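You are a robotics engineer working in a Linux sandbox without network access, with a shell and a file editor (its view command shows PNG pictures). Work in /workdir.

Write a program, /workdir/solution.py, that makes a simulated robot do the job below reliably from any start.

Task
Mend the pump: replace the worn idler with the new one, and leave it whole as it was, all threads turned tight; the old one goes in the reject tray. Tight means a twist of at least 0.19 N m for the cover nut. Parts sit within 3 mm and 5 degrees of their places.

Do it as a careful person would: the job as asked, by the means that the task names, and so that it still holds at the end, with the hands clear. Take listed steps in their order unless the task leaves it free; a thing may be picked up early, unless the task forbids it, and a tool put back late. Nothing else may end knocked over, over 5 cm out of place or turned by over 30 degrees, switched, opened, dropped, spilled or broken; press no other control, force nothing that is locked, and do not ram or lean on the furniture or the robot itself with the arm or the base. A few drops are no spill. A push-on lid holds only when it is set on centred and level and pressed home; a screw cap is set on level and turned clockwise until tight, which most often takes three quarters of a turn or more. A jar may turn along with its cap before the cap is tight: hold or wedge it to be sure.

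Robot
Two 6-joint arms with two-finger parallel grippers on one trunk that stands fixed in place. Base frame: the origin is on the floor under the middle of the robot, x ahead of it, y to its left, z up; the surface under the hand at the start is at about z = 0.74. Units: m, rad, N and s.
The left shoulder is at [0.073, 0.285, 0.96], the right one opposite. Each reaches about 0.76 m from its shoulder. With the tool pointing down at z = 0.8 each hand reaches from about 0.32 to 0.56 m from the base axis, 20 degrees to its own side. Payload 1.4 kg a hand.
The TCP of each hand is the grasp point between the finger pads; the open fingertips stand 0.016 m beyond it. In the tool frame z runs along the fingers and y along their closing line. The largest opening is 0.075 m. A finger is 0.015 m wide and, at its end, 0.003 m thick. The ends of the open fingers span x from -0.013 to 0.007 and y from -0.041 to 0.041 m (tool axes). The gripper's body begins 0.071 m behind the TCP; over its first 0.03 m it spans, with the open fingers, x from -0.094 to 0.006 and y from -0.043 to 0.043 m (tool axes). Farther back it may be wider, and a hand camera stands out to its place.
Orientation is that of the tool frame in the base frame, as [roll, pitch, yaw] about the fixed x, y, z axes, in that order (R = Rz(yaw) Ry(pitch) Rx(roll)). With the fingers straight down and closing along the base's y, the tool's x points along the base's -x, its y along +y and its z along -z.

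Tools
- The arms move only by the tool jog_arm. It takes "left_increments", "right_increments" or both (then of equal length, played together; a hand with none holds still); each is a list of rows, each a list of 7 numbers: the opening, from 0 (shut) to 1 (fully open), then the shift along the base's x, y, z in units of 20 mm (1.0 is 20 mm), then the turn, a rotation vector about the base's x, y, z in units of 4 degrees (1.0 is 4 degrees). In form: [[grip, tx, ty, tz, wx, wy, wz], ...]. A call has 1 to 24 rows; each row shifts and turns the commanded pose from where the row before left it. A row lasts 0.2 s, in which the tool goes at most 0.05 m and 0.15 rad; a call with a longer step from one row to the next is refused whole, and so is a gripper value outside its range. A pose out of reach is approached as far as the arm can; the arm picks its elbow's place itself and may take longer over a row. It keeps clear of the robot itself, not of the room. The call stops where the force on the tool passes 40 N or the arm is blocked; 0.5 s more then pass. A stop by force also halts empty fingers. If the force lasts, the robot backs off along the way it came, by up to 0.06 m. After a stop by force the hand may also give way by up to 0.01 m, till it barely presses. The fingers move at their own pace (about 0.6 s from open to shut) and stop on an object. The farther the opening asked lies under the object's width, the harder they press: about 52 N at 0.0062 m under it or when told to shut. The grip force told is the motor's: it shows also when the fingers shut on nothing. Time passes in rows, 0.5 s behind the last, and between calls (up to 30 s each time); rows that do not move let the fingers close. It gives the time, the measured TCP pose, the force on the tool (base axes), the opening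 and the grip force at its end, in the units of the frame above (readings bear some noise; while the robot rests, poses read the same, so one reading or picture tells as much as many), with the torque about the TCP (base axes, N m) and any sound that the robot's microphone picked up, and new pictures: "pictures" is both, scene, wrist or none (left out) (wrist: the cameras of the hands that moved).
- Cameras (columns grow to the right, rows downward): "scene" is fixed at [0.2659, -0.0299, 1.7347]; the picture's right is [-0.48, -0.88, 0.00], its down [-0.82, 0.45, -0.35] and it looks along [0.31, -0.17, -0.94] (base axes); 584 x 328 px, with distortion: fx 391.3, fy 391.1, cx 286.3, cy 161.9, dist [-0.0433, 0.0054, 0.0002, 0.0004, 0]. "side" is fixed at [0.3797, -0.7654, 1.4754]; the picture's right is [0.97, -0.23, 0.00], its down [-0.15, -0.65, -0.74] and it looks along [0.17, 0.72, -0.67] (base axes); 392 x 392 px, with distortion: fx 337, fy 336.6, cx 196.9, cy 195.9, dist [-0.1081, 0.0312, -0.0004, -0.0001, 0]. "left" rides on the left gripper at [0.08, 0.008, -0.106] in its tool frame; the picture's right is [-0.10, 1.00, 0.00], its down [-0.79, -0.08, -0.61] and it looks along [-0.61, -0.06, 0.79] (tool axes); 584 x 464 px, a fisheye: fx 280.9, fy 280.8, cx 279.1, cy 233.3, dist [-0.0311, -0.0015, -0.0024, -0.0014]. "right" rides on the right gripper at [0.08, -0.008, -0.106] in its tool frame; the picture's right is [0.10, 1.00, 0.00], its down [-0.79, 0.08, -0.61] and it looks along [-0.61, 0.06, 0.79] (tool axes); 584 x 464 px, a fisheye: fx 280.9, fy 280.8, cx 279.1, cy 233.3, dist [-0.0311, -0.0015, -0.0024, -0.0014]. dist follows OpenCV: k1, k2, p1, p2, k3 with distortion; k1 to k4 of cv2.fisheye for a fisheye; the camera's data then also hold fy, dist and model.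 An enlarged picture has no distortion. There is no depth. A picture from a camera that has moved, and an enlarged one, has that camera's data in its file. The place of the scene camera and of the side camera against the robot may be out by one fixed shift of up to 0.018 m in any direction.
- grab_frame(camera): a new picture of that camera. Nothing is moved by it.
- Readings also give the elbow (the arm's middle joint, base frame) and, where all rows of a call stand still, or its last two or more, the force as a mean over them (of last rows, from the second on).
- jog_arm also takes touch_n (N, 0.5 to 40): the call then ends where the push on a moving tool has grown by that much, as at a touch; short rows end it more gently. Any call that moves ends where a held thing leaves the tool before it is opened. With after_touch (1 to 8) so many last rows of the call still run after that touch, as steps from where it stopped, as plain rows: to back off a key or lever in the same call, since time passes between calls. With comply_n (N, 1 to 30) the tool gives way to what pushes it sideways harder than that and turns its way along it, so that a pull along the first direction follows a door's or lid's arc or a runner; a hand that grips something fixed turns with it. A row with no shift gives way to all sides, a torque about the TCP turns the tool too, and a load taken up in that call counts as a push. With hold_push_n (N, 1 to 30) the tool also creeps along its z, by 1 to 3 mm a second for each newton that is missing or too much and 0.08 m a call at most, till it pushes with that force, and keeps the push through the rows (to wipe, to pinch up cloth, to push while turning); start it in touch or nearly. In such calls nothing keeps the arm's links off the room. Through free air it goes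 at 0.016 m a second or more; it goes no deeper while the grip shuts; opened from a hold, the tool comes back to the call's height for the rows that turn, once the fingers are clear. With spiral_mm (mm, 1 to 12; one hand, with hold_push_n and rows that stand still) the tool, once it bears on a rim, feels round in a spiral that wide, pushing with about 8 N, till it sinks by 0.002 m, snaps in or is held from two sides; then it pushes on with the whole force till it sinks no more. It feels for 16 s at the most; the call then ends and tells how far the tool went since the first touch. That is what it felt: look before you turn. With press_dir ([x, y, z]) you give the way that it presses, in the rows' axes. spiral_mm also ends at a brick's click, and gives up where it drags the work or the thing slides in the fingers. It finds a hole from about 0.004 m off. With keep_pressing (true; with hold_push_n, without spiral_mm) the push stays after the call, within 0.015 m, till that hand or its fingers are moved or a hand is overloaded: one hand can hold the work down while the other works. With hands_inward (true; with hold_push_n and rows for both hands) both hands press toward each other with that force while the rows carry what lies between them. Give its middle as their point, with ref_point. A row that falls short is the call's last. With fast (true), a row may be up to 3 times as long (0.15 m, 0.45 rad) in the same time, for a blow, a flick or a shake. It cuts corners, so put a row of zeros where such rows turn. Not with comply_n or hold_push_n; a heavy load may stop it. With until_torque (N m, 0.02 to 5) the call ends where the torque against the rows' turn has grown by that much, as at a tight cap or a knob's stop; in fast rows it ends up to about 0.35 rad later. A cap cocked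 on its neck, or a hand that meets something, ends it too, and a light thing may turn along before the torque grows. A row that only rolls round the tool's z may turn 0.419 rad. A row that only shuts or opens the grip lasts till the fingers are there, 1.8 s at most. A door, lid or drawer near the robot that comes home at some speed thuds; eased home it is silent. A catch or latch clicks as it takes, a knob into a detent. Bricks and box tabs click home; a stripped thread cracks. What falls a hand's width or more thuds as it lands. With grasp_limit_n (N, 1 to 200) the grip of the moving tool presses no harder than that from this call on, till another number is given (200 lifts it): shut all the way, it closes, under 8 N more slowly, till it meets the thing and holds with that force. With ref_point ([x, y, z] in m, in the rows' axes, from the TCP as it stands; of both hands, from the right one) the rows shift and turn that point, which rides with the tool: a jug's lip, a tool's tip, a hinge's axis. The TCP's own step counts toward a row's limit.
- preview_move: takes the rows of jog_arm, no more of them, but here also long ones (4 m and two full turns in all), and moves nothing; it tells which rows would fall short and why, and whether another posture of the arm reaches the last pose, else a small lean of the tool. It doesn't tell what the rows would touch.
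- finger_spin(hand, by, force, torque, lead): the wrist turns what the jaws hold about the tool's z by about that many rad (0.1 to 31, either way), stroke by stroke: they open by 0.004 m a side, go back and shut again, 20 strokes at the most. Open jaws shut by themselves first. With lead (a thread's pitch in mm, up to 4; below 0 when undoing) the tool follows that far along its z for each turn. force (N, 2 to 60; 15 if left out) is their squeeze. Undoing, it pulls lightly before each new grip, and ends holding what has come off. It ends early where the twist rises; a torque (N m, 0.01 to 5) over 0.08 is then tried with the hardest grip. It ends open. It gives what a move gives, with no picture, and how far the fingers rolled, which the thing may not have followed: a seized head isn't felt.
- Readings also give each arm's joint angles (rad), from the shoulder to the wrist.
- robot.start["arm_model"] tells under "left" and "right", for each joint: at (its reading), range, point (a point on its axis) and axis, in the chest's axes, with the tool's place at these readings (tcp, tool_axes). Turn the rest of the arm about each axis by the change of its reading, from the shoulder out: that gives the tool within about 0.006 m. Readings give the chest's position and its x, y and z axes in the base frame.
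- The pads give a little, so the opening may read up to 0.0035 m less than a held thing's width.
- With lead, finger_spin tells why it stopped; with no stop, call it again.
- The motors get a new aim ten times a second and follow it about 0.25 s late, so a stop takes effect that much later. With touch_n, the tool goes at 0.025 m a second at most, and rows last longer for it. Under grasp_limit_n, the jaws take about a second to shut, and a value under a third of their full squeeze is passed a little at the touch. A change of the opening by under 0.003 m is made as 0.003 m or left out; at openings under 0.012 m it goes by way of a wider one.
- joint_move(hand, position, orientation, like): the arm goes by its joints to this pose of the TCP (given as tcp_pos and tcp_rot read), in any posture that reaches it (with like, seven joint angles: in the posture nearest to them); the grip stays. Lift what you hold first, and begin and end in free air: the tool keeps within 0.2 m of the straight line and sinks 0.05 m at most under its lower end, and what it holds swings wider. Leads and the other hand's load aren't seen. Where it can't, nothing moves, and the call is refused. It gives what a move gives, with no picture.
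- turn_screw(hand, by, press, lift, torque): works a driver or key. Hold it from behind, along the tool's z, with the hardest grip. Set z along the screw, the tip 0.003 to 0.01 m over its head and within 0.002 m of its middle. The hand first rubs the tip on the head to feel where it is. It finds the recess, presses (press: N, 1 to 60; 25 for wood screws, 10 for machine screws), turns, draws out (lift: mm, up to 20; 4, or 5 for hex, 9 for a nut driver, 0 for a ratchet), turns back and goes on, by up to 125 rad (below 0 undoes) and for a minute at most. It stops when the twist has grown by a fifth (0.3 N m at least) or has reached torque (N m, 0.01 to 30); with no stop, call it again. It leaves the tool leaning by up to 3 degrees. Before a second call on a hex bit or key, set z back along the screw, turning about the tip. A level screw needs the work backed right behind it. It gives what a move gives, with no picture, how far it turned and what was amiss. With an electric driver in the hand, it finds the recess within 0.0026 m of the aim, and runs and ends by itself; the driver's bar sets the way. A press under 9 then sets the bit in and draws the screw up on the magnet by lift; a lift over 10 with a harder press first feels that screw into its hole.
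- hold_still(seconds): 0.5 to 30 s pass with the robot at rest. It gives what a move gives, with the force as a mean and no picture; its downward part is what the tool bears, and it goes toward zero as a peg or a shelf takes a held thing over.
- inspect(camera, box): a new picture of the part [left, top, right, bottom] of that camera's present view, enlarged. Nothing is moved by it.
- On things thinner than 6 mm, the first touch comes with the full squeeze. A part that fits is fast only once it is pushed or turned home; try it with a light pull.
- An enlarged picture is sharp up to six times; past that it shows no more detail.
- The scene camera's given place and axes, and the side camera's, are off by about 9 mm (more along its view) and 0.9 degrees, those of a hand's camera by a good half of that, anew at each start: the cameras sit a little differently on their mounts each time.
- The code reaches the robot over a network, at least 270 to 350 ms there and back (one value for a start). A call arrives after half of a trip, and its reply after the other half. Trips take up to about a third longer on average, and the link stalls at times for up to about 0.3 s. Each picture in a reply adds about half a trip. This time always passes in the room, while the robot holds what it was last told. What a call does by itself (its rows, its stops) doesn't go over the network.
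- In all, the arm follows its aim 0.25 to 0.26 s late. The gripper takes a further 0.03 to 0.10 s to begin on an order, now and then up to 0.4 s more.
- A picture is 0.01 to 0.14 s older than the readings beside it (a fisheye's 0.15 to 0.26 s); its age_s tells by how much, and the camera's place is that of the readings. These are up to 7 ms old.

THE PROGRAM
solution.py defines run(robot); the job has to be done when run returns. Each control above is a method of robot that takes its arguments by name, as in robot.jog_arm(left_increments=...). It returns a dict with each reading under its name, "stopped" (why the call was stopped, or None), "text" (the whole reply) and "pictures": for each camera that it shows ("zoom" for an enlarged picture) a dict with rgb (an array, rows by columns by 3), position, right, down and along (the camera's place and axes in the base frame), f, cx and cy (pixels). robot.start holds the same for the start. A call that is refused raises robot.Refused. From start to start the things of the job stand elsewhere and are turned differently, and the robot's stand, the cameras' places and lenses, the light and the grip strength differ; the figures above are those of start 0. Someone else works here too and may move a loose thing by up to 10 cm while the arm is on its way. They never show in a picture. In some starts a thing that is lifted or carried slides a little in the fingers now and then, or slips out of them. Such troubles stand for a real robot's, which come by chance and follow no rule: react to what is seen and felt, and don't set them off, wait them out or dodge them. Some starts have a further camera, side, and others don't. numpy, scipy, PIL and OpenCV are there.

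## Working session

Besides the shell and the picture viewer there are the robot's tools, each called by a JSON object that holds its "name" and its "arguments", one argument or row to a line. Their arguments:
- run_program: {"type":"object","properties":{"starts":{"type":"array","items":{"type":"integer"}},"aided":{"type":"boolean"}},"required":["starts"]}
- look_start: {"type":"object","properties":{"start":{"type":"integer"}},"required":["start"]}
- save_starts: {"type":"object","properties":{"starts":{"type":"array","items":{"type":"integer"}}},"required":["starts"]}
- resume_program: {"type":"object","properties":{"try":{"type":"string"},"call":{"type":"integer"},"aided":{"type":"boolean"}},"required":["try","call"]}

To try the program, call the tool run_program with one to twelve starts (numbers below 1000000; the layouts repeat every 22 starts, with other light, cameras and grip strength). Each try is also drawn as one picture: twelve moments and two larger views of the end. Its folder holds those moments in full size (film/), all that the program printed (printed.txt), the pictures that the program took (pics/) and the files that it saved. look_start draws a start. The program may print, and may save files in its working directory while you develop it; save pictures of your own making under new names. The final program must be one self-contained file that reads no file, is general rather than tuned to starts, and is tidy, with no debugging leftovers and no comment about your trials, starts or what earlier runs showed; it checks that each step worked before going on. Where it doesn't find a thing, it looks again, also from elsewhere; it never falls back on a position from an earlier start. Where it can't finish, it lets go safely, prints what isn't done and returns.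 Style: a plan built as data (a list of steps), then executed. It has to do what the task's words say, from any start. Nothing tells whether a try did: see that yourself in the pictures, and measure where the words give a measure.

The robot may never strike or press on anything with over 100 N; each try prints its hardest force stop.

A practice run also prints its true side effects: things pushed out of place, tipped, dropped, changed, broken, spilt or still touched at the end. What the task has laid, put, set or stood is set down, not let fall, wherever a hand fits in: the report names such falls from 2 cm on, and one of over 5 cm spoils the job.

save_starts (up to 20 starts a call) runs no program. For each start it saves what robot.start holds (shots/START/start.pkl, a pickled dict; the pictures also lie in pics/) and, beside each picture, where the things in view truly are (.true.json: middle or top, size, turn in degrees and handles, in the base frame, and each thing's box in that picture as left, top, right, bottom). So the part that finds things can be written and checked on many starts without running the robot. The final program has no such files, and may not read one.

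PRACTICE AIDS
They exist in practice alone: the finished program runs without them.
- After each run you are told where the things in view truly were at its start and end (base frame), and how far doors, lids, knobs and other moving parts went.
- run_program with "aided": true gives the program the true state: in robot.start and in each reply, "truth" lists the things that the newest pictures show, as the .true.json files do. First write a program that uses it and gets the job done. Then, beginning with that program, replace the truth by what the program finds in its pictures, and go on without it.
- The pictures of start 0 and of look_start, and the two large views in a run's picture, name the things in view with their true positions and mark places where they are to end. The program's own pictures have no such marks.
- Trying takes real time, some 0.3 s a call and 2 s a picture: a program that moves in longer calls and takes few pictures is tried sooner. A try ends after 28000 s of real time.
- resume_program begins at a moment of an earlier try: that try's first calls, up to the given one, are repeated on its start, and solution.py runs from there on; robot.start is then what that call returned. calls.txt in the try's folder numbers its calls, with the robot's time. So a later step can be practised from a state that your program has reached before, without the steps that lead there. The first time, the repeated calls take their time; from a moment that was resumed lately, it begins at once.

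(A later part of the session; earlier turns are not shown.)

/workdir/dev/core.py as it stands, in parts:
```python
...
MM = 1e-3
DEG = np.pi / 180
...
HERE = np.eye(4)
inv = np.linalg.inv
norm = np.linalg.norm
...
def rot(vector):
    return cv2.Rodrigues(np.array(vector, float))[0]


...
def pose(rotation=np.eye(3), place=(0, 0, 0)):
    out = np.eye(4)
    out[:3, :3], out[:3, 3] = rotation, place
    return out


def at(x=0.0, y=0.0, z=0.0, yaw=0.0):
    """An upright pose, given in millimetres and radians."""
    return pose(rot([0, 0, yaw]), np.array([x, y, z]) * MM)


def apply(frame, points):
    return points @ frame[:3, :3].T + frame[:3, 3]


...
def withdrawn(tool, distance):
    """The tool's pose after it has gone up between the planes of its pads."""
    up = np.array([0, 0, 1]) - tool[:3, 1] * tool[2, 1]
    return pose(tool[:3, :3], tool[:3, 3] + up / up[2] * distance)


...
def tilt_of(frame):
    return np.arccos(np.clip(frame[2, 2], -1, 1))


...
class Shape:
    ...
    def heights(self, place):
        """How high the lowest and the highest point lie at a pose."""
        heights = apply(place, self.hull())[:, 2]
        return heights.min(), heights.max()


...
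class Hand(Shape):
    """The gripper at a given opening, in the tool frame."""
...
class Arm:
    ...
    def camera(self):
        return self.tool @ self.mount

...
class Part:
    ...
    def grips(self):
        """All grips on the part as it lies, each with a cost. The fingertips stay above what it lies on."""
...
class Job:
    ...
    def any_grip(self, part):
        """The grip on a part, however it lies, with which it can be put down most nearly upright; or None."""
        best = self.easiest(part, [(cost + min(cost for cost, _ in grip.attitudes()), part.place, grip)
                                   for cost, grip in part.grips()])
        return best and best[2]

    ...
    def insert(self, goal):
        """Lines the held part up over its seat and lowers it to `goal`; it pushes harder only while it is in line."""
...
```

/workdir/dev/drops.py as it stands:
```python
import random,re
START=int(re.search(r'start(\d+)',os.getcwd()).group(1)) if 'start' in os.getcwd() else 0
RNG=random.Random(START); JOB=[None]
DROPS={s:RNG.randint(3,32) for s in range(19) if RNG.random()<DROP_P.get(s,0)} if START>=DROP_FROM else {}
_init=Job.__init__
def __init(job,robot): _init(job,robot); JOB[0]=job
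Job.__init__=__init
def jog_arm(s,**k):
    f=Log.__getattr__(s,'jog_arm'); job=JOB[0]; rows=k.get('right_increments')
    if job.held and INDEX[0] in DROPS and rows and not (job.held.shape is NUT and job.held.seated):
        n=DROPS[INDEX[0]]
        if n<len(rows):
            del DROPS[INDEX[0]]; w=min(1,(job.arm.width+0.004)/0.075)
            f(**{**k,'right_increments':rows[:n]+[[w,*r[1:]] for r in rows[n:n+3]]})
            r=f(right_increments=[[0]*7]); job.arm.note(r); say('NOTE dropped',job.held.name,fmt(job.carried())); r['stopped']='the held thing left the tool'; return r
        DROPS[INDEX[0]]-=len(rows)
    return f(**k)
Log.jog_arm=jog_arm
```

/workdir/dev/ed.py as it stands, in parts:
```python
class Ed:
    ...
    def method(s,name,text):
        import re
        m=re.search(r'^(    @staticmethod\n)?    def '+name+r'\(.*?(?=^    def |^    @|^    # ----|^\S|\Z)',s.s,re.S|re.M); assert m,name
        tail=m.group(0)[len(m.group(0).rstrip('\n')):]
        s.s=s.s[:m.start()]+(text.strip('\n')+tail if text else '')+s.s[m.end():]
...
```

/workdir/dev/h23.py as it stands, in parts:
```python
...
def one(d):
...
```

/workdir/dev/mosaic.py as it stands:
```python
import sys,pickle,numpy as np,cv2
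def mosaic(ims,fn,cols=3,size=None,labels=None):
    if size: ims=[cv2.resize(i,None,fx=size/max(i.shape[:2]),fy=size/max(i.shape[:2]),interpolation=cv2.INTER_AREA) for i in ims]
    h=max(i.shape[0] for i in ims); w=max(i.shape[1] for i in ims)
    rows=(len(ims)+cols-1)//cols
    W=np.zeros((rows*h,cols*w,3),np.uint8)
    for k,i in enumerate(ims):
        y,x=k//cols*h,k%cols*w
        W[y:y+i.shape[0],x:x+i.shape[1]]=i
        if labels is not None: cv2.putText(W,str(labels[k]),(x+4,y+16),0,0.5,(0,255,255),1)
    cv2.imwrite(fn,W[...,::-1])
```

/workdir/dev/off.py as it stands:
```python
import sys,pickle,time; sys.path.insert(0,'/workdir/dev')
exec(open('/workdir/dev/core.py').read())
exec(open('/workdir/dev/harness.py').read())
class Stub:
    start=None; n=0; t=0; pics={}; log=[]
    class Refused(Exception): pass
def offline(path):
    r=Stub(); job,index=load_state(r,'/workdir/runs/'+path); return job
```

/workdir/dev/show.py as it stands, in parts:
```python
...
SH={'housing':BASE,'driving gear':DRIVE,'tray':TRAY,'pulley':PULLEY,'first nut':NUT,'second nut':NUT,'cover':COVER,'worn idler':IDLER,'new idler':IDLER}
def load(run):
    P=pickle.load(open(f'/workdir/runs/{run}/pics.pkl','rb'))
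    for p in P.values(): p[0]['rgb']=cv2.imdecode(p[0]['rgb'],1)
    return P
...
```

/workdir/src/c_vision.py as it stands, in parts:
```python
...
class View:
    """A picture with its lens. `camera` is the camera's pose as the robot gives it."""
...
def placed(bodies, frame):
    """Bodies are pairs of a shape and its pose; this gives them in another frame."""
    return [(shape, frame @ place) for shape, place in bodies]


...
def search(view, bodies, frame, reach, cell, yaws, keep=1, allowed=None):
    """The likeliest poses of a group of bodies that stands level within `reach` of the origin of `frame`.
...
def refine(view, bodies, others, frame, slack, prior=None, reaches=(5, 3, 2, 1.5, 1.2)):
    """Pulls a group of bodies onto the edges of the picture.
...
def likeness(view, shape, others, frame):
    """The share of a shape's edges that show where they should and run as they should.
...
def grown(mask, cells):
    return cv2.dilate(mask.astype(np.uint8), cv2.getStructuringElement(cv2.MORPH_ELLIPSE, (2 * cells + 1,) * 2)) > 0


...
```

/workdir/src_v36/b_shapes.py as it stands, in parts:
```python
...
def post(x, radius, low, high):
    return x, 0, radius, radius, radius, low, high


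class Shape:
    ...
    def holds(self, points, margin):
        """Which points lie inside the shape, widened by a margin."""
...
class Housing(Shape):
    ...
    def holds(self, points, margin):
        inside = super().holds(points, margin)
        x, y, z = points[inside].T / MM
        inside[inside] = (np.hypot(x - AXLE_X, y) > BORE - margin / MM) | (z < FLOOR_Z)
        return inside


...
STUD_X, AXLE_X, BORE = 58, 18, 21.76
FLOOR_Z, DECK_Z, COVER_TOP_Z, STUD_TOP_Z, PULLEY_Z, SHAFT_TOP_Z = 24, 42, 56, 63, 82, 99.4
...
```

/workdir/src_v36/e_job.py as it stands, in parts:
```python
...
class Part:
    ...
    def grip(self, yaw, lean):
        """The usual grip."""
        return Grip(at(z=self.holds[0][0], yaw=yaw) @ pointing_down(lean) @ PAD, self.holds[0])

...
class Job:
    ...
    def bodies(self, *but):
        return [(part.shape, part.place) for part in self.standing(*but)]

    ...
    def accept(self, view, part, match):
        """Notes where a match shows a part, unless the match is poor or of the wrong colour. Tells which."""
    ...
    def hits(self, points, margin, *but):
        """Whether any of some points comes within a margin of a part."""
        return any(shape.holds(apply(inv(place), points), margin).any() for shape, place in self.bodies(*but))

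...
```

```bash
cd /workdir && cat dev/k7.py; cat dev/harness.py; ls runs | tail -50; df -h . | tail -1
```

```text
import sys,re,glob; sys.path.insert(0,'/workdir/dev')
from show import *
cv2.setNumThreads(1)
R=[]
for f in sorted(glob.glob('/workdir/runs/031_*/pics.pkl')):
    run=f.split('/')[-2]; P=load(run); log=open(f'/workdir/runs/{run}/log.txt').read()
    for n,name in re.findall(r'examine #(\d+) (.*?) True',log):
        p,s=P[int(n)]; v=View(p); C=s['tool']@s['mount']; pl=s['parts'][name][0]
        if pl is None: continue
        sh=SH[name]; B=[(SH[k],q) for k,(q,_) in s['parts'].items() if q is not None and k!=name]
        others=placed(B,inv(C))+[(Hand(s['width']),inv(s['mount']))]+([(SH[s['held']],inv(s['mount'])@s['in_hand'])] if s['held'] else [])
        F=inv(C)@pl; x,y=v.pixels(apply(F,sh.middle)); h=int(1.3*norm(sh.high-sh.middle)*v.focal[0]/F[2,3])
        crop=cv2.resize(cv2.getRectSubPix(v.rgb,(2*h,2*h),(float(x),float(y))),(100,100),interpolation=cv2.INTER_AREA)
        rng=np.random.default_rng(0); q=rng.uniform(sh.low,sh.high,(1500,3)); q=apply(F,q[sh.holds(q,-1*MM if sh is not IDLER else -3*MM)][:150]); px=v.pixels(q); ok=v.shows(px)&unhidden(q,np.zeros(3),others)
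        col=v.rgb[px[ok,1].astype(int),px[ok,0].astype(int)].astype(float)
        R.append((run[4:],int(n),name,likeness(v,sh,others,F),tilt_of(pl)/DEG,norm(F[:3,3]),col,crop))
pickle.dump(R,open('/workdir/dev/ex.pkl','wb'))
KEY_WORDS=('Setback','FOUND','Hopeless','Trying','ASTRAY','TRUTH','FINISHED','Error','Trouble:','Astray:','Refused','draw_tight','crack','Not done','NOTE')
import io,pickle,traceback,time,os,sys,glob,functools
np.set_printoptions(precision=2,suppress=True,linewidth=220)
STOP_AFTER=99; EXPERIMENT=None
def fmt(T): return f"{T[:3,3]*1000} r{rvec(T)/DEG} tilt{tilt_of(T)/DEG:.0f}" if T[2,2]>-0.5 else f"{T[:3,3]*1000} yaw{yaw_of(T)/DEG:.1f} lean{180-tilt_of(T)/DEG:.1f}"
def fg(g): return f"{g[:3]*1000} r{g[3:]/DEG}"
def short(r): return f"t{r.get('time_s')} F{r.get('right_force')} M{r.get('right_moment')} w{r.get('right_gripper_width')} g{r.get('right_gripper_force')} "+' | '.join(l for l in r['text'].split('\n') if not l.startswith(('time_s','left_','right_','chest','right joints allow','truth')))[:330]
class Log:
    def __init__(s,robot): s.r=robot; s.start=robot.start; s.Refused=robot.Refused; s.n=0; s.t=0; s.pics={}; s.log=[]
    def __getattr__(s,n):
        def f(**k):
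            r=getattr(s.r,n)(**k); s.n+=1; s.t=r.get('time_s',s.t)
            s.log.append((s.n,n,k,{a:b for a,b in r.items() if a!='pictures'}))
            if n in('inspect','grab_frame'):
                p=dict(list(r['pictures'].values())[0]); p['rgb']=cv2.imencode('.jpg',p['rgb'],[cv2.IMWRITE_JPEG_QUALITY,93])[1]; s.pics[s.n]=[p,None]
            else:
                o={a:b for a,b in k.items() if 'increments' not in a}
                if o or r['stopped'] or 'heard' in r['text'] or 'sound' in r['text']: say(f"#{s.n} {o} {short(r)}")
            return r
        return f
DEPTH=[0]
def say(*a): print('  '*DEPTH[0]+' '.join(map(str,a)))
def snapshot(job): return dict(parts={n:(p.place if p in job.standing() else None,p.seated) for n,p in job.parts.items()},held=job.held and job.held.name,in_hand=job.grip and inv(job.grip.tool),tool=job.arm.tool,mount=job.arm.mount,width=job.arm.width)
def show(v):
    if isinstance(v,Part): return v.name
    if isinstance(v,Grip): return f'grip w{v.width*1e3:.0f} o{v.opening*1e3:.0f} {fmt(v.tool)}'
    if isinstance(v,Match): return f'{v.support:.2f}/{v.count}'
    if isinstance(v,np.ndarray) and v.shape==(3,): return str(v*1000)
    if isinstance(v,np.ndarray) and v.shape==(4,4): return fmt(v)
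    if isinstance(v,(float,np.floating)): return f'{v:.4f}'
    if isinstance(v,tuple): return '('+','.join(map(show,v))+')'
    if isinstance(v,(list,View)) or callable(v): return '.'
    return str(v)
def traced(name,enter=True):
    f=getattr(Job,name)
    @functools.wraps(f)
    def g(job,*a,**k):
        head=f"{name}({', '.join(map(show,a))})"
        if enter: say(f"> {head} #{job.robot.n} t{job.robot.t}"); DEPTH[0]+=1
        if name not in('see_held','any_way_up'): MATCHES.clear()
        before=job.arm.tool
        try: r=f(job,*a,**k)
        finally:
            if enter: DEPTH[0]-=1
            if job.robot.n in job.robot.pics: job.robot.pics[job.robot.n][1]=snapshot(job)
        if name=='see': say(f"see #{job.robot.n} {' '.join(MATCHES)} jump {fg(gap(before,job.arm.tool))}"+(f" carried {fmt(job.carried())} hand {inv(job.grip.tool)[:3,3]*1000}" if job.held else f" tool {fmt(job.arm.tool)}"))
        elif name=='examine': say(f"examine #{job.robot.n} {a[0].name} {r} {' '.join(MATCHES)} guess {a[1][:3,3]*1000} -> {fmt(a[0].place) if r else ''}")
        elif name=='see_held': pass
        elif name=='any_way_up': say(f'any_way_up #{job.robot.n} {a[2]*1000} {show(r)} like {likeness(a[0],a[1].shape,job.in_the_way(a[1]),r.frame) if r.count else 0:.2f}',fmt(job.arm.camera@r.frame) if r.count else '')
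        elif r is not None or not enter: say(f"= {head} -> {show(r)}")
        return r
    setattr(Job,name,g)
MATCHES=[]
_follow=follow
def follow(*a,**k):
    m=_follow(*a,**k); MATCHES.append(f'{m.support:.2f}/{m.count}'); return m
for n in 'take nudge lift set_down insert regrip comes_off overlook find steer hunt park fetch'.split(): traced(n)
for n in 'see see_held any_way_up examine gauge grip_for any_grip choose_goal stroke twist draw_tight'.split(): traced(n,False)
def save_state(job,index):
    a=job.arm
    st=dict(index=index,n=job.robot.n,arm={k:v for k,v in a.__dict__.items() if k not in('robot','chain','lens','reply')},chain=a.chain.__dict__,lens={**a.lens.__dict__,'blurred':{}},bench=(job.bench.bare,job.bench.strange),
            parts={n:(p.place,p.seated,p.seat,p.lost,p.dropped) for n,p in job.parts.items()},held=job.held and job.held.name,grip=job.grip and job.grip.__dict__)
    pickle.dump(st,open(f'state_{job.robot.n}.pkl','wb'))
def load_state(robot,path):
    st=pickle.load(open(path,'rb')); now=robot.start
    robot.start=pickle.load(open('/workdir/shots/0/start.pkl','rb')); job=Job(robot); robot.start=now
    job.arm.told_mount=pose(Rotation.from_euler('xyz',[-37.77,0,84.45],degrees=True).as_matrix(),[0.0788,-0.0082,-0.1052]); job.arm.__dict__.update(st['arm']); job.arm.chain.__dict__.update(st['chain']); job.arm.lens.__dict__.update(st['lens']); job.bench.bare,job.bench.strange=st['bench']
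    for n,v in st['parts'].items():
        p=job.parts[n]; p.place,p.seated,p.seat=v[:3]
        if len(v)>3: p.lost,p.dropped=v[3:]
    job.held=st['held'] and job.parts[st['held']]; robot.n=st['n']; index=st['index']
    if 'grip' in st:
        if st['grip']: job.grip=Grip(HERE,(0,0,0)); job.grip.__dict__.update(st['grip'])
    else:
        index={5:4,6:5,7:5}.get(index,index-2*(index>7))
        if job.held: job.grip=Grip(inv(st['in_hand']),job.held.holds[0]); job.held.place=job.carried()
    if LOST: p=job.parts[LOST]; p.lost,p.seated=True,False
    return job,index
LOST=None
RESUME=None; INDEX=[0]
_find=Job.find
def find(job,part,*a):
    save_state(job,INDEX[0]); say('ASTRAY',part.name,'state',job.robot.n)
    try: _find(job,part,*a); say('FOUND',job.robot.n,fmt(part.place),'base',apply(job.arm.in_base(part.place),part.shape.middle)*1000)
    finally: say('TRUTH',[(t['name'],t['centre'],t.get('tilt')) for r in job.robot.log[-6:] for t in r[3].get('truth',[]) if part.name.split()[-1] in t['name']][-2:])
Job.find=find
def run(robot):
    REAL=sys.stdout; sys.stdout=BUF=io.StringIO()
    robot=Log(robot); t0=time.process_time()
    job,first=load_state(robot,'/workdir/runs/'+RESUME) if RESUME else (Job(robot),0)
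    try:
        if EXPERIMENT: EXPERIMENT(job)
        else:
            for index,step in list(enumerate(PLAN))[first:STOP_AFTER]:
                say(f'===== {index} {step[0].__name__} {step[1:]} #{robot.n} t{robot.t} cpu{time.process_time()-t0:.0f}')
                INDEX[0]=index; job.carry_out(*step); save_state(job,index+1)
                if step[0].__name__=='read_drive': say('drive',fmt(job.parts['driving gear'].place))
                if index in(1,2,3): say('errors',job.arm.errors[:6]/DEG,job.arm.errors[6:]*1000,'pump',fmt(job.arm.pump()),'mount',fg(gap(job.arm.told_mount,job.arm.mount)))
            say(f'FINISHED #{robot.n} t{robot.t} cpu{time.process_time()-t0:.0f}')
    except Exception: traceback.print_exc(file=sys.stdout)
    out=sys.stdout=REAL; open('log.txt','w').write(BUF.getvalue()); print('\n'.join(l.strip()[:200] for l in BUF.getvalue().split('\n') if any(w in l for w in KEY_WORDS)))
    pickle.dump(robot.pics,open('pics.pkl','wb')); pickle.dump(robot.log,open('log.pkl','wb'))
020_start3
021_start11
022_start12
023_start12
024_start1
025_start1
026_start1
027_start3
028_start4
029_start4
030_start11
031_start26
031_start27
031_start28
031_start29
031_start30
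031_start31
031_start32
031_start33
031_start34
031_start35
031_start36
031_start37
033_start27
033_start31
033_start34
033_start35
033_start38
033_start39
033_start40
033_start41
033_start42
033_start43
033_start44
033_start45
034_start200
034_start201
035_start44
036_start56
036_start57
036_start58
036_start59
036_start60
036_start61
036_start62
036_start63
036_start64
036_start65
036_start66
036_start67
/dev/vda        252G  7.2G   74G   9% /
```

```bash
cd /workdir/dev && cat > k13.py <<'E'
import sys,re,glob; sys.path.insert(0,'/workdir/dev')
from show import *
cv2.setNumThreads(1)
for f in sorted(glob.glob('/workdir/runs/03[136]_*/pics.pkl')):
    run=f.split('/')[-2]; log=open(f'/workdir/runs/{run}/log.txt').read()
    ms=list(re.finditer(r'examine #(\d+) (.*?) True (.*?) guess.*\n\s*FOUND.*base (\[.*?\])\n\s*TRUTH (.*)',log))
    if not ms: continue
    P=load(run)
    for m in ms:
        n,name,sup,base,truth=m.groups()
        p,s=P[int(n)]; v=View(p); C=s['tool']@s['mount']; pl=s['parts'][name][0]
        sh=SH[name]; B=[(SH[k],q) for k,(q,_) in s['parts'].items() if q is not None and k!=name]
        others=placed(B,inv(C))+[(Hand(s['width']),inv(s['mount']))]
        F=inv(C)@pl; base=np.array(base[1:-1].split(),float)
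        d=min([norm(np.array(t[1])*1000-base) for t in eval(truth)] or [-1])
        mm=refine(v,[(sh,HERE)],others,F,[1e-3]*3+[0.01]*3,reaches=(1.5,1.2))
        print(run[4:],n,name,'sup %.2f/%d like %.2f'%(mm.support,mm.count,likeness(v,sh,others,mm.frame)),'tilt %.0f'%(tilt_of(pl)/DEG),'dist %.0f'%(norm(F[:3,3])*1000),(pl[:3,3]*1000).round(),'off %.0f'%d)
E
OMP_NUM_THREADS=1 python3 k13.py
```

```text
start32 396 new idler sup 0.70/125 like 0.61 tilt 0 dist 411 [ 94. 124.   2.] off 10
start34 436 worn idler sup 0.58/98 like 0.62 tilt 0 dist 301 [ 215. -191.    6.] off 10
start38 334 cover sup 0.55/198 like 0.46 tilt 0 dist 363 [194.  48.   6.] off 198
start38 346 cover sup 0.53/192 like 0.44 tilt 0 dist 365 [194.  48.   7.] off 198
start38 360 cover sup 0.52/189 like 0.44 tilt 0 dist 366 [194.  48.   7.] off 198
start38 374 cover sup 0.52/188 like 0.44 tilt 0 dist 365 [194.  48.   7.] off 198
start38 388 cover sup 0.53/191 like 0.45 tilt 0 dist 365 [194.  49.   7.] off 198
start38 396 cover sup 0.54/196 like 0.45 tilt 0 dist 366 [194.  48.   7.] off 198
start38 410 cover sup 0.53/194 like 0.44 tilt 0 dist 366 [195.  48.   6.] off 198
start38 424 cover sup 0.52/190 like 0.43 tilt 0 dist 366 [194.  48.   6.] off 198
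start38 436 cover sup 0.53/194 like 0.46 tilt 0 dist 366 [194.  48.   6.] off 198
start38 444 cover sup 0.53/191 like 0.45 tilt 0 dist 366 [194.  48.   7.] off 198
start38 452 cover sup 0.53/193 like 0.44 tilt 0 dist 365 [194.  49.   6.] off 198
start38 466 cover sup 0.53/191 like 0.45 tilt 0 dist 366 [194.  48.   6.] off 198
start38 478 cover sup 0.53/191 like 0.44 tilt 0 dist 366 [194.  48.   7.] off 198
start38 492 cover sup 0.51/186 like 0.43 tilt 0 dist 365 [194.  48.   7.] off 198
start38 506 cover sup 0.53/191 like 0.44 tilt 0 dist 367 [194.  49.   5.] off 199
start39 39 pulley sup 0.55/220 like 0.64 tilt 6 dist 324 [ 68. -74.   4.] off 11
start39 377 worn idler sup 0.56/102 like 0.75 tilt 0 dist 356 [-125.  -40.   11.] off 6
start41 40 pulley sup 0.73/259 like 0.68 tilt 0 dist 313 [ -27. -109.   -3.] off -1
start41 456 new idler sup 0.84/151 like 0.83 tilt 0 dist 403 [ 53. 125.  -1.] off 7
start44 44 pulley sup 0.87/302 like 0.81 tilt 0 dist 316 [  -7. -173.   -1.] off 6
start44 52 pulley sup 0.78/276 like 0.78 tilt 0 dist 326 [ -81. -203.    1.] off 7
start44 73 pulley sup 0.70/276 like 0.70 tilt 0 dist 317 [ -68. -235.   -2.] off 8
start44 81 pulley sup 0.67/266 like 0.65 tilt 0 dist 315 [ -67. -235.   -2.] off 9
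start44 91 pulley sup 0.70/278 like 0.71 tilt 0 dist 312 [ -68. -235.   -2.] off 9
start44 102 pulley sup 0.66/262 like 0.67 tilt 0 dist 313 [ -68. -235.   -2.] off 8
start44 112 pulley sup 0.67/267 like 0.67 tilt 0 dist 313 [ -68. -235.   -2.] off 9
start44 122 pulley sup 0.67/264 like 0.67 tilt 0 dist 314 [ -68. -235.   -2.] off 9
start44 132 pulley sup 0.69/275 like 0.70 tilt 0 dist 314 [ -68. -235.   -2.] off 9
start44 142 pulley sup 0.68/269 like 0.68 tilt 0 dist 313 [ -68. -235.   -2.] off 9
start44 152 pulley sup 0.66/264 like 0.66 tilt 0 dist 314 [ -68. -235.   -2.] off 9
start44 160 pulley sup 0.74/292 like 0.73 tilt 0 dist 314 [ -68. -235.   -1.] off 9
start44 170 pulley sup 0.64/255 like 0.63 tilt 0 dist 316 [ -68. -235.   -2.] off 8
start44 180 pulley sup 0.65/258 like 0.64 tilt 0 dist 312 [ -67. -235.   -2.] off 10
start45 42 pulley sup 0.64/255 like 0.67 tilt 0 dist 315 [  -3. -153.   -3.] off 5
start56 402 worn idler sup 0.61/113 like 0.57 tilt 0 dist 310 [-29. 137.   5.] off 12
start56 451 new idler sup 0.71/130 like 0.87 tilt 0 dist 352 [127. -11.  -1.] off 9
start56 502 cover sup 0.58/176 like 0.36 tilt 6 dist 317 [ 0.  3. 58.] off 166
start56 976 pulley sup 0.65/260 like 0.69 tilt 0 dist 318 [ -13. -148.    1.] off 9
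start57 383 worn idler sup 0.61/109 like 0.63 tilt 0 dist 459 [-258.   20.   11.] off 21
start58 387 cover sup 0.92/289 like 0.78 tilt 0 dist 334 [ 0.  0. 41.] off 155
start58 431 worn idler sup 0.56/99 like 0.62 tilt 0 dist 459 [-239.   44.   12.] off 17
start60 411 cover sup 0.94/305 like 0.81 tilt 0 dist 296 [ 0.  0. 42.] off 136
start60 568 worn idler sup 0.61/113 like 0.70 tilt 0 dist 337 [-255. -156.    6.] off 13
start60 653 cover sup 0.85/284 like 0.76 tilt 0 dist 362 [121.  44.  -1.] off 186
start60 671 cover sup 0.62/196 like 0.23 tilt 0 dist 258 [ 0.  0. 29.] off 134
start60 678 cover sup 0.86/260 like 0.66 tilt 0 dist 342 [114.  49.   0.] off 189
start60 696 cover sup 0.89/227 like 0.60 tilt 0 dist 368 [114.  51.  -1.] off 188
start60 714 cover sup 0.92/185 like 0.48 tilt 0 dist 362 [121.  48.  -0.] off 189
start60 730 cover sup 0.85/296 like 0.79 tilt 0 dist 455 [115.  52.  -2.] off 189
start60 746 cover sup 0.89/322 like 0.87 tilt 0 dist 358 [114.  55.  -1.] off 191
start60 764 cover sup 0.84/306 like 0.79 tilt 0 dist 407 [124.  52.  -2.] off 193
start61 345 worn idler sup 0.51/88 like 0.63 tilt 0 dist 412 [-80. 101.   4.] off 2
start61 429 cover sup 0.92/287 like 0.76 tilt 0 dist 342 [142. -19.  -0.] off 264
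start62 43 pulley sup 0.69/265 like 0.70 tilt 0 dist 316 [  -3. -154.   -3.] off 10
start62 347 cover sup 0.44/139 like 0.27 tilt 0 dist 321 [ 0.  0. 41.] off 158
start62 390 worn idler sup 0.59/106 like 0.69 tilt 0 dist 318 [19. -4. 31.] off 4
start62 433 new idler sup 0.88/149 like 0.92 tilt 0 dist 322 [115. -94.  -1.] off 13
start62 1001 pulley sup 0.83/273 like 0.84 tilt 0 dist 280 [-18.   0.  83.] off 9
start63 338 cover sup 0.94/299 like 0.77 tilt 0 dist 305 [ 0.  0. 42.] off 161
start63 382 worn idler sup 0.57/100 like 0.59 tilt 0 dist 421 [-256.   37.    9.] off 8
start64 394 new idler sup 0.61/110 like 0.66 tilt 0 dist 468 [ 51. 143.   4.] off 5
start64 947 pulley sup 0.72/256 like 0.79 tilt 0 dist 332 [  -8. -142.    1.] off 4
start65 382 worn idler sup 0.52/93 like 0.65 tilt 0 dist 380 [-258.   -1.   12.] off 8
start65 469 cover sup 0.91/320 like 0.90 tilt 0 dist 318 [136. -54.  -1.] off 85
start66 362 worn idler sup 0.57/102 like 0.60 tilt 0 dist 403 [-244.   15.   11.] off 14
start67 740 cover sup 0.53/192 like 0.33 tilt 0 dist 714 [-188.  197.   -3.] off 319
start67 786 cover sup 0.71/213 like 0.33 tilt 0 dist 422 [ 0.  0. 32.] off 162
```

```bash
cd /workdir/dev && cat > e37.py <<'E'
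from ed import Ed
with Ed('b_shapes.py') as e:
    e('''    + [(a * 72, b * 38, 4.8, 4.8, 4.8, 0, 16.4) for a in (1, -1) for b in (1, -1)],
    [post(-AXLE_X, 7, DECK_Z, 81), post(-AXLE_X, 5, 81, 98.5), post(STUD_X, 3.85, 50, 62), post(-STUD_X, 3.85, 50, 62)])
''','''    + [(a * 72, b * 38, 4.8, 4.8, 4.8, 0, 16.4) for a in (1, -1) for b in (1, -1)]
    + [post(x, 3.85, 41, 51) for x in (STUD_X, -STUD_X)],
    [post(-AXLE_X, 7, DECK_Z, 81), post(-AXLE_X, 5, 81, 98.5)] + [post(x, 3.85, 50, 62) for x in (STUD_X, -STUD_X)])
''')
    e('''"""Points on the fingers, under the gripper's body and round the camera."""''','''"""Points on the fingers, under the gripper's body, round the camera and under the wrist."""''')
    e('''        return np.array(points, float) * MM
''','''        points += [(x - 44, y, -138) for x in range(-99, 100, 11) for y in range(-99, 100, 11)
                   if 45 < np.hypot(x, y) < 100]
        return np.array(points, float) * MM
''')
with Ed('e_job.py') as e:
    e('''                if rise < 7 * MM and not self.shape.holds(apply(grip.tool, shut), 0).any():
''','''                passed = [apply(inv(self.place) @ withdrawn(tool, rise + up * MM), wide) for up in range(0, 36, 5)]
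                if rise < 7 * MM and not self.shape.holds(np.vstack([apply(grip.tool, shut), *passed]), 0).any():
''')
    e.method('may_lie','''
    def may_lie(self, part, place):
        """Whether a part can be at a pose: steady on the bench or borne by another part, but not inside one."""
        core, hull = apply(place, part.shape.core()), apply(place, part.shape.hull())
        lowest, way = hull[:, 2].min(), np.arctan2(place[1, 2], place[0, 2])
        foot = hull[hull[:, 2] < lowest + 4 * MM] @ [np.cos(way), np.sin(way), 0]
        steady = abs(lowest) < 15 * MM and np.ptp(foot) > 8 * MM
        borne = steady or self.hits(np.vstack([core, hull]) - [0, 0, 8 * MM], 6 * MM, part)
        return borne and all(shape.holds(apply(inv(there), core), 0).mean() < 0.1 for shape, there in self.bodies(part))
''')
    e('''        return rating > 0.3 and self.accept(view, part, match)
''','''        if part.lost and (rating < 0.42 or not self.may_lie(part, self.arm.camera @ match.frame)):
            return False
        return rating > 0.3 and self.accept(view, part, match)
''')
    e('''        shape, strange = part.shape, grown(self.bench.strange, 3)

        def possible(points):
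''','''        shape, strange = part.shape, grown(self.bench.strange, 3)
        centre = HERE if part.place is None else at(*0.5 * part.place[:2, 3] / MM)

        def possible(points):
            points = apply(centre, points)
''')
    e('''        guesses = search(view, [(shape, HERE)], inv(self.arm.camera), 0.36, max(1.2 * MM, shape.high[0] / 28), yaws, 3,
                         possible)
        if part.dropped:
            guesses.insert(0, part.seat)
''','''        cell = max(1.2 * MM, shape.high[0] / 28)
        found = search(view, [(shape, HERE)], inv(self.arm.camera) @ centre, 0.36, cell, yaws, 3, possible)
        guesses = [part.seat] * part.dropped + [centre @ place for place in found]
''')
    e('0.33 - self.arm.reply','0.5 - self.arm.reply')
E
python3 e37.py && cd .. && python3 dev/build.py && cat dev/build.py && cat dev/h23.py | head -50
```

```text
import sys,glob
src=''.join(open(f).read() for f in sorted(glob.glob('/workdir/src/*.py')))
open('/workdir/dev/core.py','w').write(src)
if len(sys.argv)>1:
    src+='\n'+open('/workdir/dev/harness.py').read()+'\n'+''.join(open('/workdir/dev/'+a).read() if a.endswith('.py') else a+'\n' for a in sys.argv[1:])
open('/workdir/solution.py','w').write(src.rstrip()+'\n')
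from h21 import *
TRUE=pickle.load(open('idler_true.pkl','rb'))
def err(d,W):
    T=TRUE[d['run']]; a,b=apply(W,IDLER.middle),apply(T,IDLER.middle); u=b-d['C'][:3,3]; u/=norm(u)
    return norm(np.cross(a-b,u))*1e3,(a-b)@u*1e3,np.arccos(np.clip(W[:3,2]@T[:3,2],-1,1))/DEG
def one(d):
    job=J(d); v=View(d['p']); part=Part('i',IDLER,RUST if 'worn' in d['name'] else GREY); t=time.process_time(); C=d['C']
    eye=C[:3,3]; mid=eye+(d['mid']-eye)*(0.0195-eye[2])/(d['mid'][2]-eye[2])+[0.02,-0.02,0]; sight=eye-mid
    frames=[inv(C)@pose(place=mid+sight*r*MM/sight[2])@a for r in ([0,28,56,84] if norm(mid)<0.12 else [0]) for a in part.tumbled()]
    M=rummage(v,IDLER,job.O,frames,0.07*v.focal[0]/norm(sight),part.slack(15,15,15,15))
    R=[(likeness(v,IDLER,job.O,m.frame),m,err(d,C@m.frame)) for m in M if m.count]
    good=[r for r in R if r[2][0]<8 and r[2][2]<15]; bad=[r for r in R if not(r[2][0]<8 and r[2][2]<15) and job.may_lie(part,C@r[1].frame) and job.has_colour(v,part,r[1].frame)]
    f=lambda rs:'-' if not rs else (lambda r:f'like{r[0]:.2f} {r[1].support:.2f}/{r[1].count} e{np.array(r[2])}')(max(rs,key=lambda r:r[0]))
    print(d['run'][-2:],d['n'],'near',sum(r[2][0]<12 for r in R),'GOOD',len(good),f(good),' BAD',f(bad),f'{time.process_time()-t:.0f}s',flush=True)
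if __name__=='__main__':
    from multiprocessing import Pool
    cv2.setNumThreads(1); Pool(2).map(one,picked(),1)
```

```bash
cd /workdir/dev && cat > k14.py <<'E'
from off import *
job=offline('036_start66/state_404.pkl')
for name,tilts in (('new idler',(0,90,123)),('first nut',(0,68,90,180)),('pulley',(0,90)),('cover',(0,))):
    p=job.parts[name]; keep=p.place
    for t in tilts:
      for way in (0,90,180,270):
        a=at(yaw=way*DEG)@pose(rot([0,t*DEG,0])); a=at(20,-95,-p.shape.heights(a)[0]/MM)@a; p.place=a
        job.parts['pulley'].lost=name!='pulley'
        t0=time.time(); g=p.grips(); t1=time.time(); b=job.any_grip(p)
        print(name,t,way,job.may_lie(p,a),len(g),{round(w*1e3):sum(abs(x.width-w)<1e-6 for _,x in g) for w in set(x.width for _,x in g)},'%.1f %.1f'%(t1-t0,time.time()-t1))
    p.place=keep
E
OMP_NUM_THREADS=1 python3 k14.py 2>&1 | cut -c1-170
```

```text
= any_grip(new idler) -> grip w13 o33 [ 1.04 -3.89 38.43] yaw-75.0 lean10.0
new idler 0 0 True 864 {13: 432, 40: 432} 0.6 0.8
= any_grip(new idler) -> grip w13 o33 [-3.89 -1.04 38.43] yaw-165.0 lean10.0
new idler 0 90 True 864 {13: 432, 40: 432} 0.6 0.8
= any_grip(new idler) -> grip w13 o33 [-1.04  3.89 38.43] yaw105.0 lean10.0
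new idler 0 180 True 864 {13: 432, 40: 432} 0.6 0.8
= any_grip(new idler) -> grip w13 o33 [ 3.89  1.04 38.43] yaw15.0 lean10.0
new idler 0 270 True 864 {13: 432, 40: 432} 0.6 0.8
= any_grip(new idler) -> grip w13 o33 [-5.29  0.   37.7 ] yaw-0.0 lean50.0
new idler 90 0 True 260 {13: 80, 40: 180} 0.3 0.3
= any_grip(new idler) -> grip w40 o60 [-8.43  0.    4.98] r[-0. 80.  0.] tilt80
new idler 90 90 True 260 {13: 80, 40: 180} 0.2 0.4
= any_grip(new idler) -> grip w13 o33 [-9.04  0.   32.33] yaw-180.0 lean60.0
new idler 90 180 True 260 {13: 80, 40: 180} 0.2 0.3
= any_grip(new idler) -> grip w40 o60 [-6.54  0.   15.67] r[155.88  -0.    90.  ] tilt120
new idler 90 270 True 260 {13: 80, 40: 180} 0.2 0.3
= any_grip(new idler) -> grip w40 o60 [-8.63  0.   12.58] r[134.81  -0.   119.27] tilt97
new idler 123 0 True 180 {40: 180} 0.3 0.3
= any_grip(new idler) -> grip w40 o60 [-6.01 -0.88  1.9 ] r[-4.06 55.98  7.63] tilt56
new idler 123 90 True 180 {40: 180} 0.2 0.5
= any_grip(new idler) -> grip w40 o60 [-9.08 -0.    6.82] r[-0. 92. -0.] tilt92
new idler 123 180 True 180 {40: 180} 0.3 0.3
= any_grip(new idler) -> grip w40 o60 [-9.12  0.   11.03] r[123.9   -0.   130.57] tilt87
new idler 123 270 True 180 {40: 180} 0.3 0.3
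= any_grip(first nut) -> grip w25 o45 [ 1.04 -3.89 23.43] yaw-75.0 lean10.0
first nut 0 0 True 432 {25: 432} 0.3 0.4
= any_grip(first nut) -> grip w25 o45 [-3.89 -1.04 23.43] yaw-165.0 lean10.0
first nut 0 90 True 432 {25: 432} 0.3 0.4
= any_grip(first nut) -> grip w25 o45 [-1.04  3.89 23.43] yaw105.0 lean10.0
first nut 0 180 True 432 {25: 432} 0.3 0.4
= any_grip(first nut) -> grip w25 o45 [ 3.89  1.04 23.43] yaw15.0 lean10.0
first nut 0 270 True 432 {25: 432} 0.3 0.4
= any_grip(first nut) -> grip w25 o45 [-3.57  0.   23.63] yaw-0.0 lean38.0
first nut 68 0 True 276 {25: 180, 20: 96} 0.2 0.3
= any_grip(first nut) -> grip w25 o45 [-9.78 -2.11 15.19] r[-11.18 104.56   8.58] tilt105
first nut 68 90 True 276 {25: 180, 20: 96} 0.2 0.5
= any_grip(first nut) -> grip w25 o45 [-8.36  0.   19.16] yaw-180.0 lean48.0
first nut 68 180 True 276 {25: 180, 20: 96} 0.2 0.3
= any_grip(first nut) -> grip w25 o45 [-3.57  0.   23.63] yaw-0.0 lean38.0
first nut 68 270 True 276 {25: 180, 20: 96} 0.2 0.3
= any_grip(first nut) -> grip w25 o45 [-8.81  0.   18.11] yaw-180.0 lean55.0
first nut 90 0 True 360 {25: 180, 20: 180} 0.2 0.3
= any_grip(first nut) -> grip w25 o45 [-8.43  0.   10.98] r[-0. 80.  0.] tilt80
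first nut 90 90 True 360 {25: 180, 20: 180} 0.2 0.4
= any_grip(first nut) -> grip w25 o45 [-9.04  0.   17.33] yaw-180.0 lean60.0
first nut 90 180 True 360 {25: 180, 20: 180} 0.2 0.3
= any_grip(first nut) -> grip w25 o45 [-6.54  0.   21.67] r[155.88  -0.    90.  ] tilt120
first nut 90 270 True 360 {25: 180, 20: 180} 0.2 0.3
= any_grip(first nut) -> grip w25 o45 [-5.44 -5.44  4.28] r[ -46.68  -19.34 -128.25] tilt40
first nut 180 0 True 432 {25: 432} 0.3 0.4
= any_grip(first nut) -> grip w25 o45 [ 5.44 -5.44  4.28] r[-15.69 -37.89 -43.12] tilt40
first nut 180 90 True 432 {25: 432} 0.3 0.4
= any_grip(first nut) -> grip w25 o45 [5.44 5.44 4.28] r[ 15.69 -37.89  43.12] tilt40
first nut 180 180 True 432 {25: 432} 0.3 0.4
= any_grip(first nut) -> grip w25 o45 [-5.44  5.44  4.28] r[ 46.68 -19.34 128.25] tilt40
first nut 180 270 True 432 {25: 432} 0.3 0.4
= any_grip(pulley) -> grip w51 o71 [ 1.04 -3.89 17.93] yaw-75.0 lean10.0
pulley 0 0 True 432 {51: 432} 0.3 0.4
= any_grip(pulley) -> grip w51 o71 [-3.89 -1.04 17.93] yaw-165.0 lean10.0
pulley 0 90 True 432 {51: 432} 0.3 0.4
= any_grip(pulley) -> grip w51 o71 [-1.04  3.89 17.93] yaw105.0 lean10.0
pulley 0 180 True 432 {51: 432} 0.3 0.4
= any_grip(pulley) -> grip w51 o71 [ 3.89  1.04 17.93] yaw15.0 lean10.0
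pulley 0 270 True 432 {51: 432} 0.3 0.4
= any_grip(pulley) -> grip w51 o71 [-5.29  0.   17.2 ] yaw-0.0 lean50.0
pulley 90 0 True 360 {51: 180, 16: 180} 0.2 0.3
= any_grip(pulley) -> grip w51 o71 [-9.  0.  7.] r[-0. 90.  0.] tilt90
pulley 90 90 True 360 {51: 180, 16: 180} 0.2 0.4
= any_grip(pulley) -> grip w51 o60 [-8.81  0.   12.61] yaw-180.0 lean55.0
pulley 90 180 True 360 {51: 180, 16: 180} 0.2 0.4
= any_grip(pulley) -> grip w51 o71 [-6.54  0.   16.17] r[155.88  -0.    90.  ] tilt120
pulley 90 270 True 360 {51: 180, 16: 180} 0.2 0.3
= any_grip(cover) -> grip w58 o66 [-2.5  0.  21. ] yaw-180.0 lean0.0
cover 0 0 True 180 {58: 180} 0.1 0.3
= any_grip(cover) -> grip w58 o75 [-4.02  0.   20.43] yaw-180.0 lean10.0
cover 0 90 True 180 {58: 180} 0.1 0.2
= any_grip(cover) -> grip w58 o66 [ 2.5  0.  21. ] yaw-0.0 lean0.0
cover 0 180 True 180 {58: 180} 0.1 0.3
= any_grip(cover) -> grip w58 o75 [ 4.02  0.   20.43] yaw0.0 lean10.0
cover 0 270 True 180 {58: 180} 0.1 0.2
```

```bash
cd /workdir && cp -r src src_v37 && python3 dev/build.py "DROP_P={3:.25,4:.15,5:.15,6:.25,7:.5,9:.5,11:.25,12:.2,13:.2,17:.3};DROP_FROM=0" drops.py && tail -5 solution.py
```

```text
            f(**{**k,'right_increments':rows[:n]+[[w,*r[1:]] for r in rows[n:n+3]]})
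            r=f(right_increments=[[0]*7]); job.arm.note(r); say('NOTE dropped',job.held.name,fmt(job.carried())); r['stopped']='the held thing left the tool'; return r
        DROPS[INDEX[0]]-=len(rows)
    return f(**k)
Log.jog_arm=jog_arm
```

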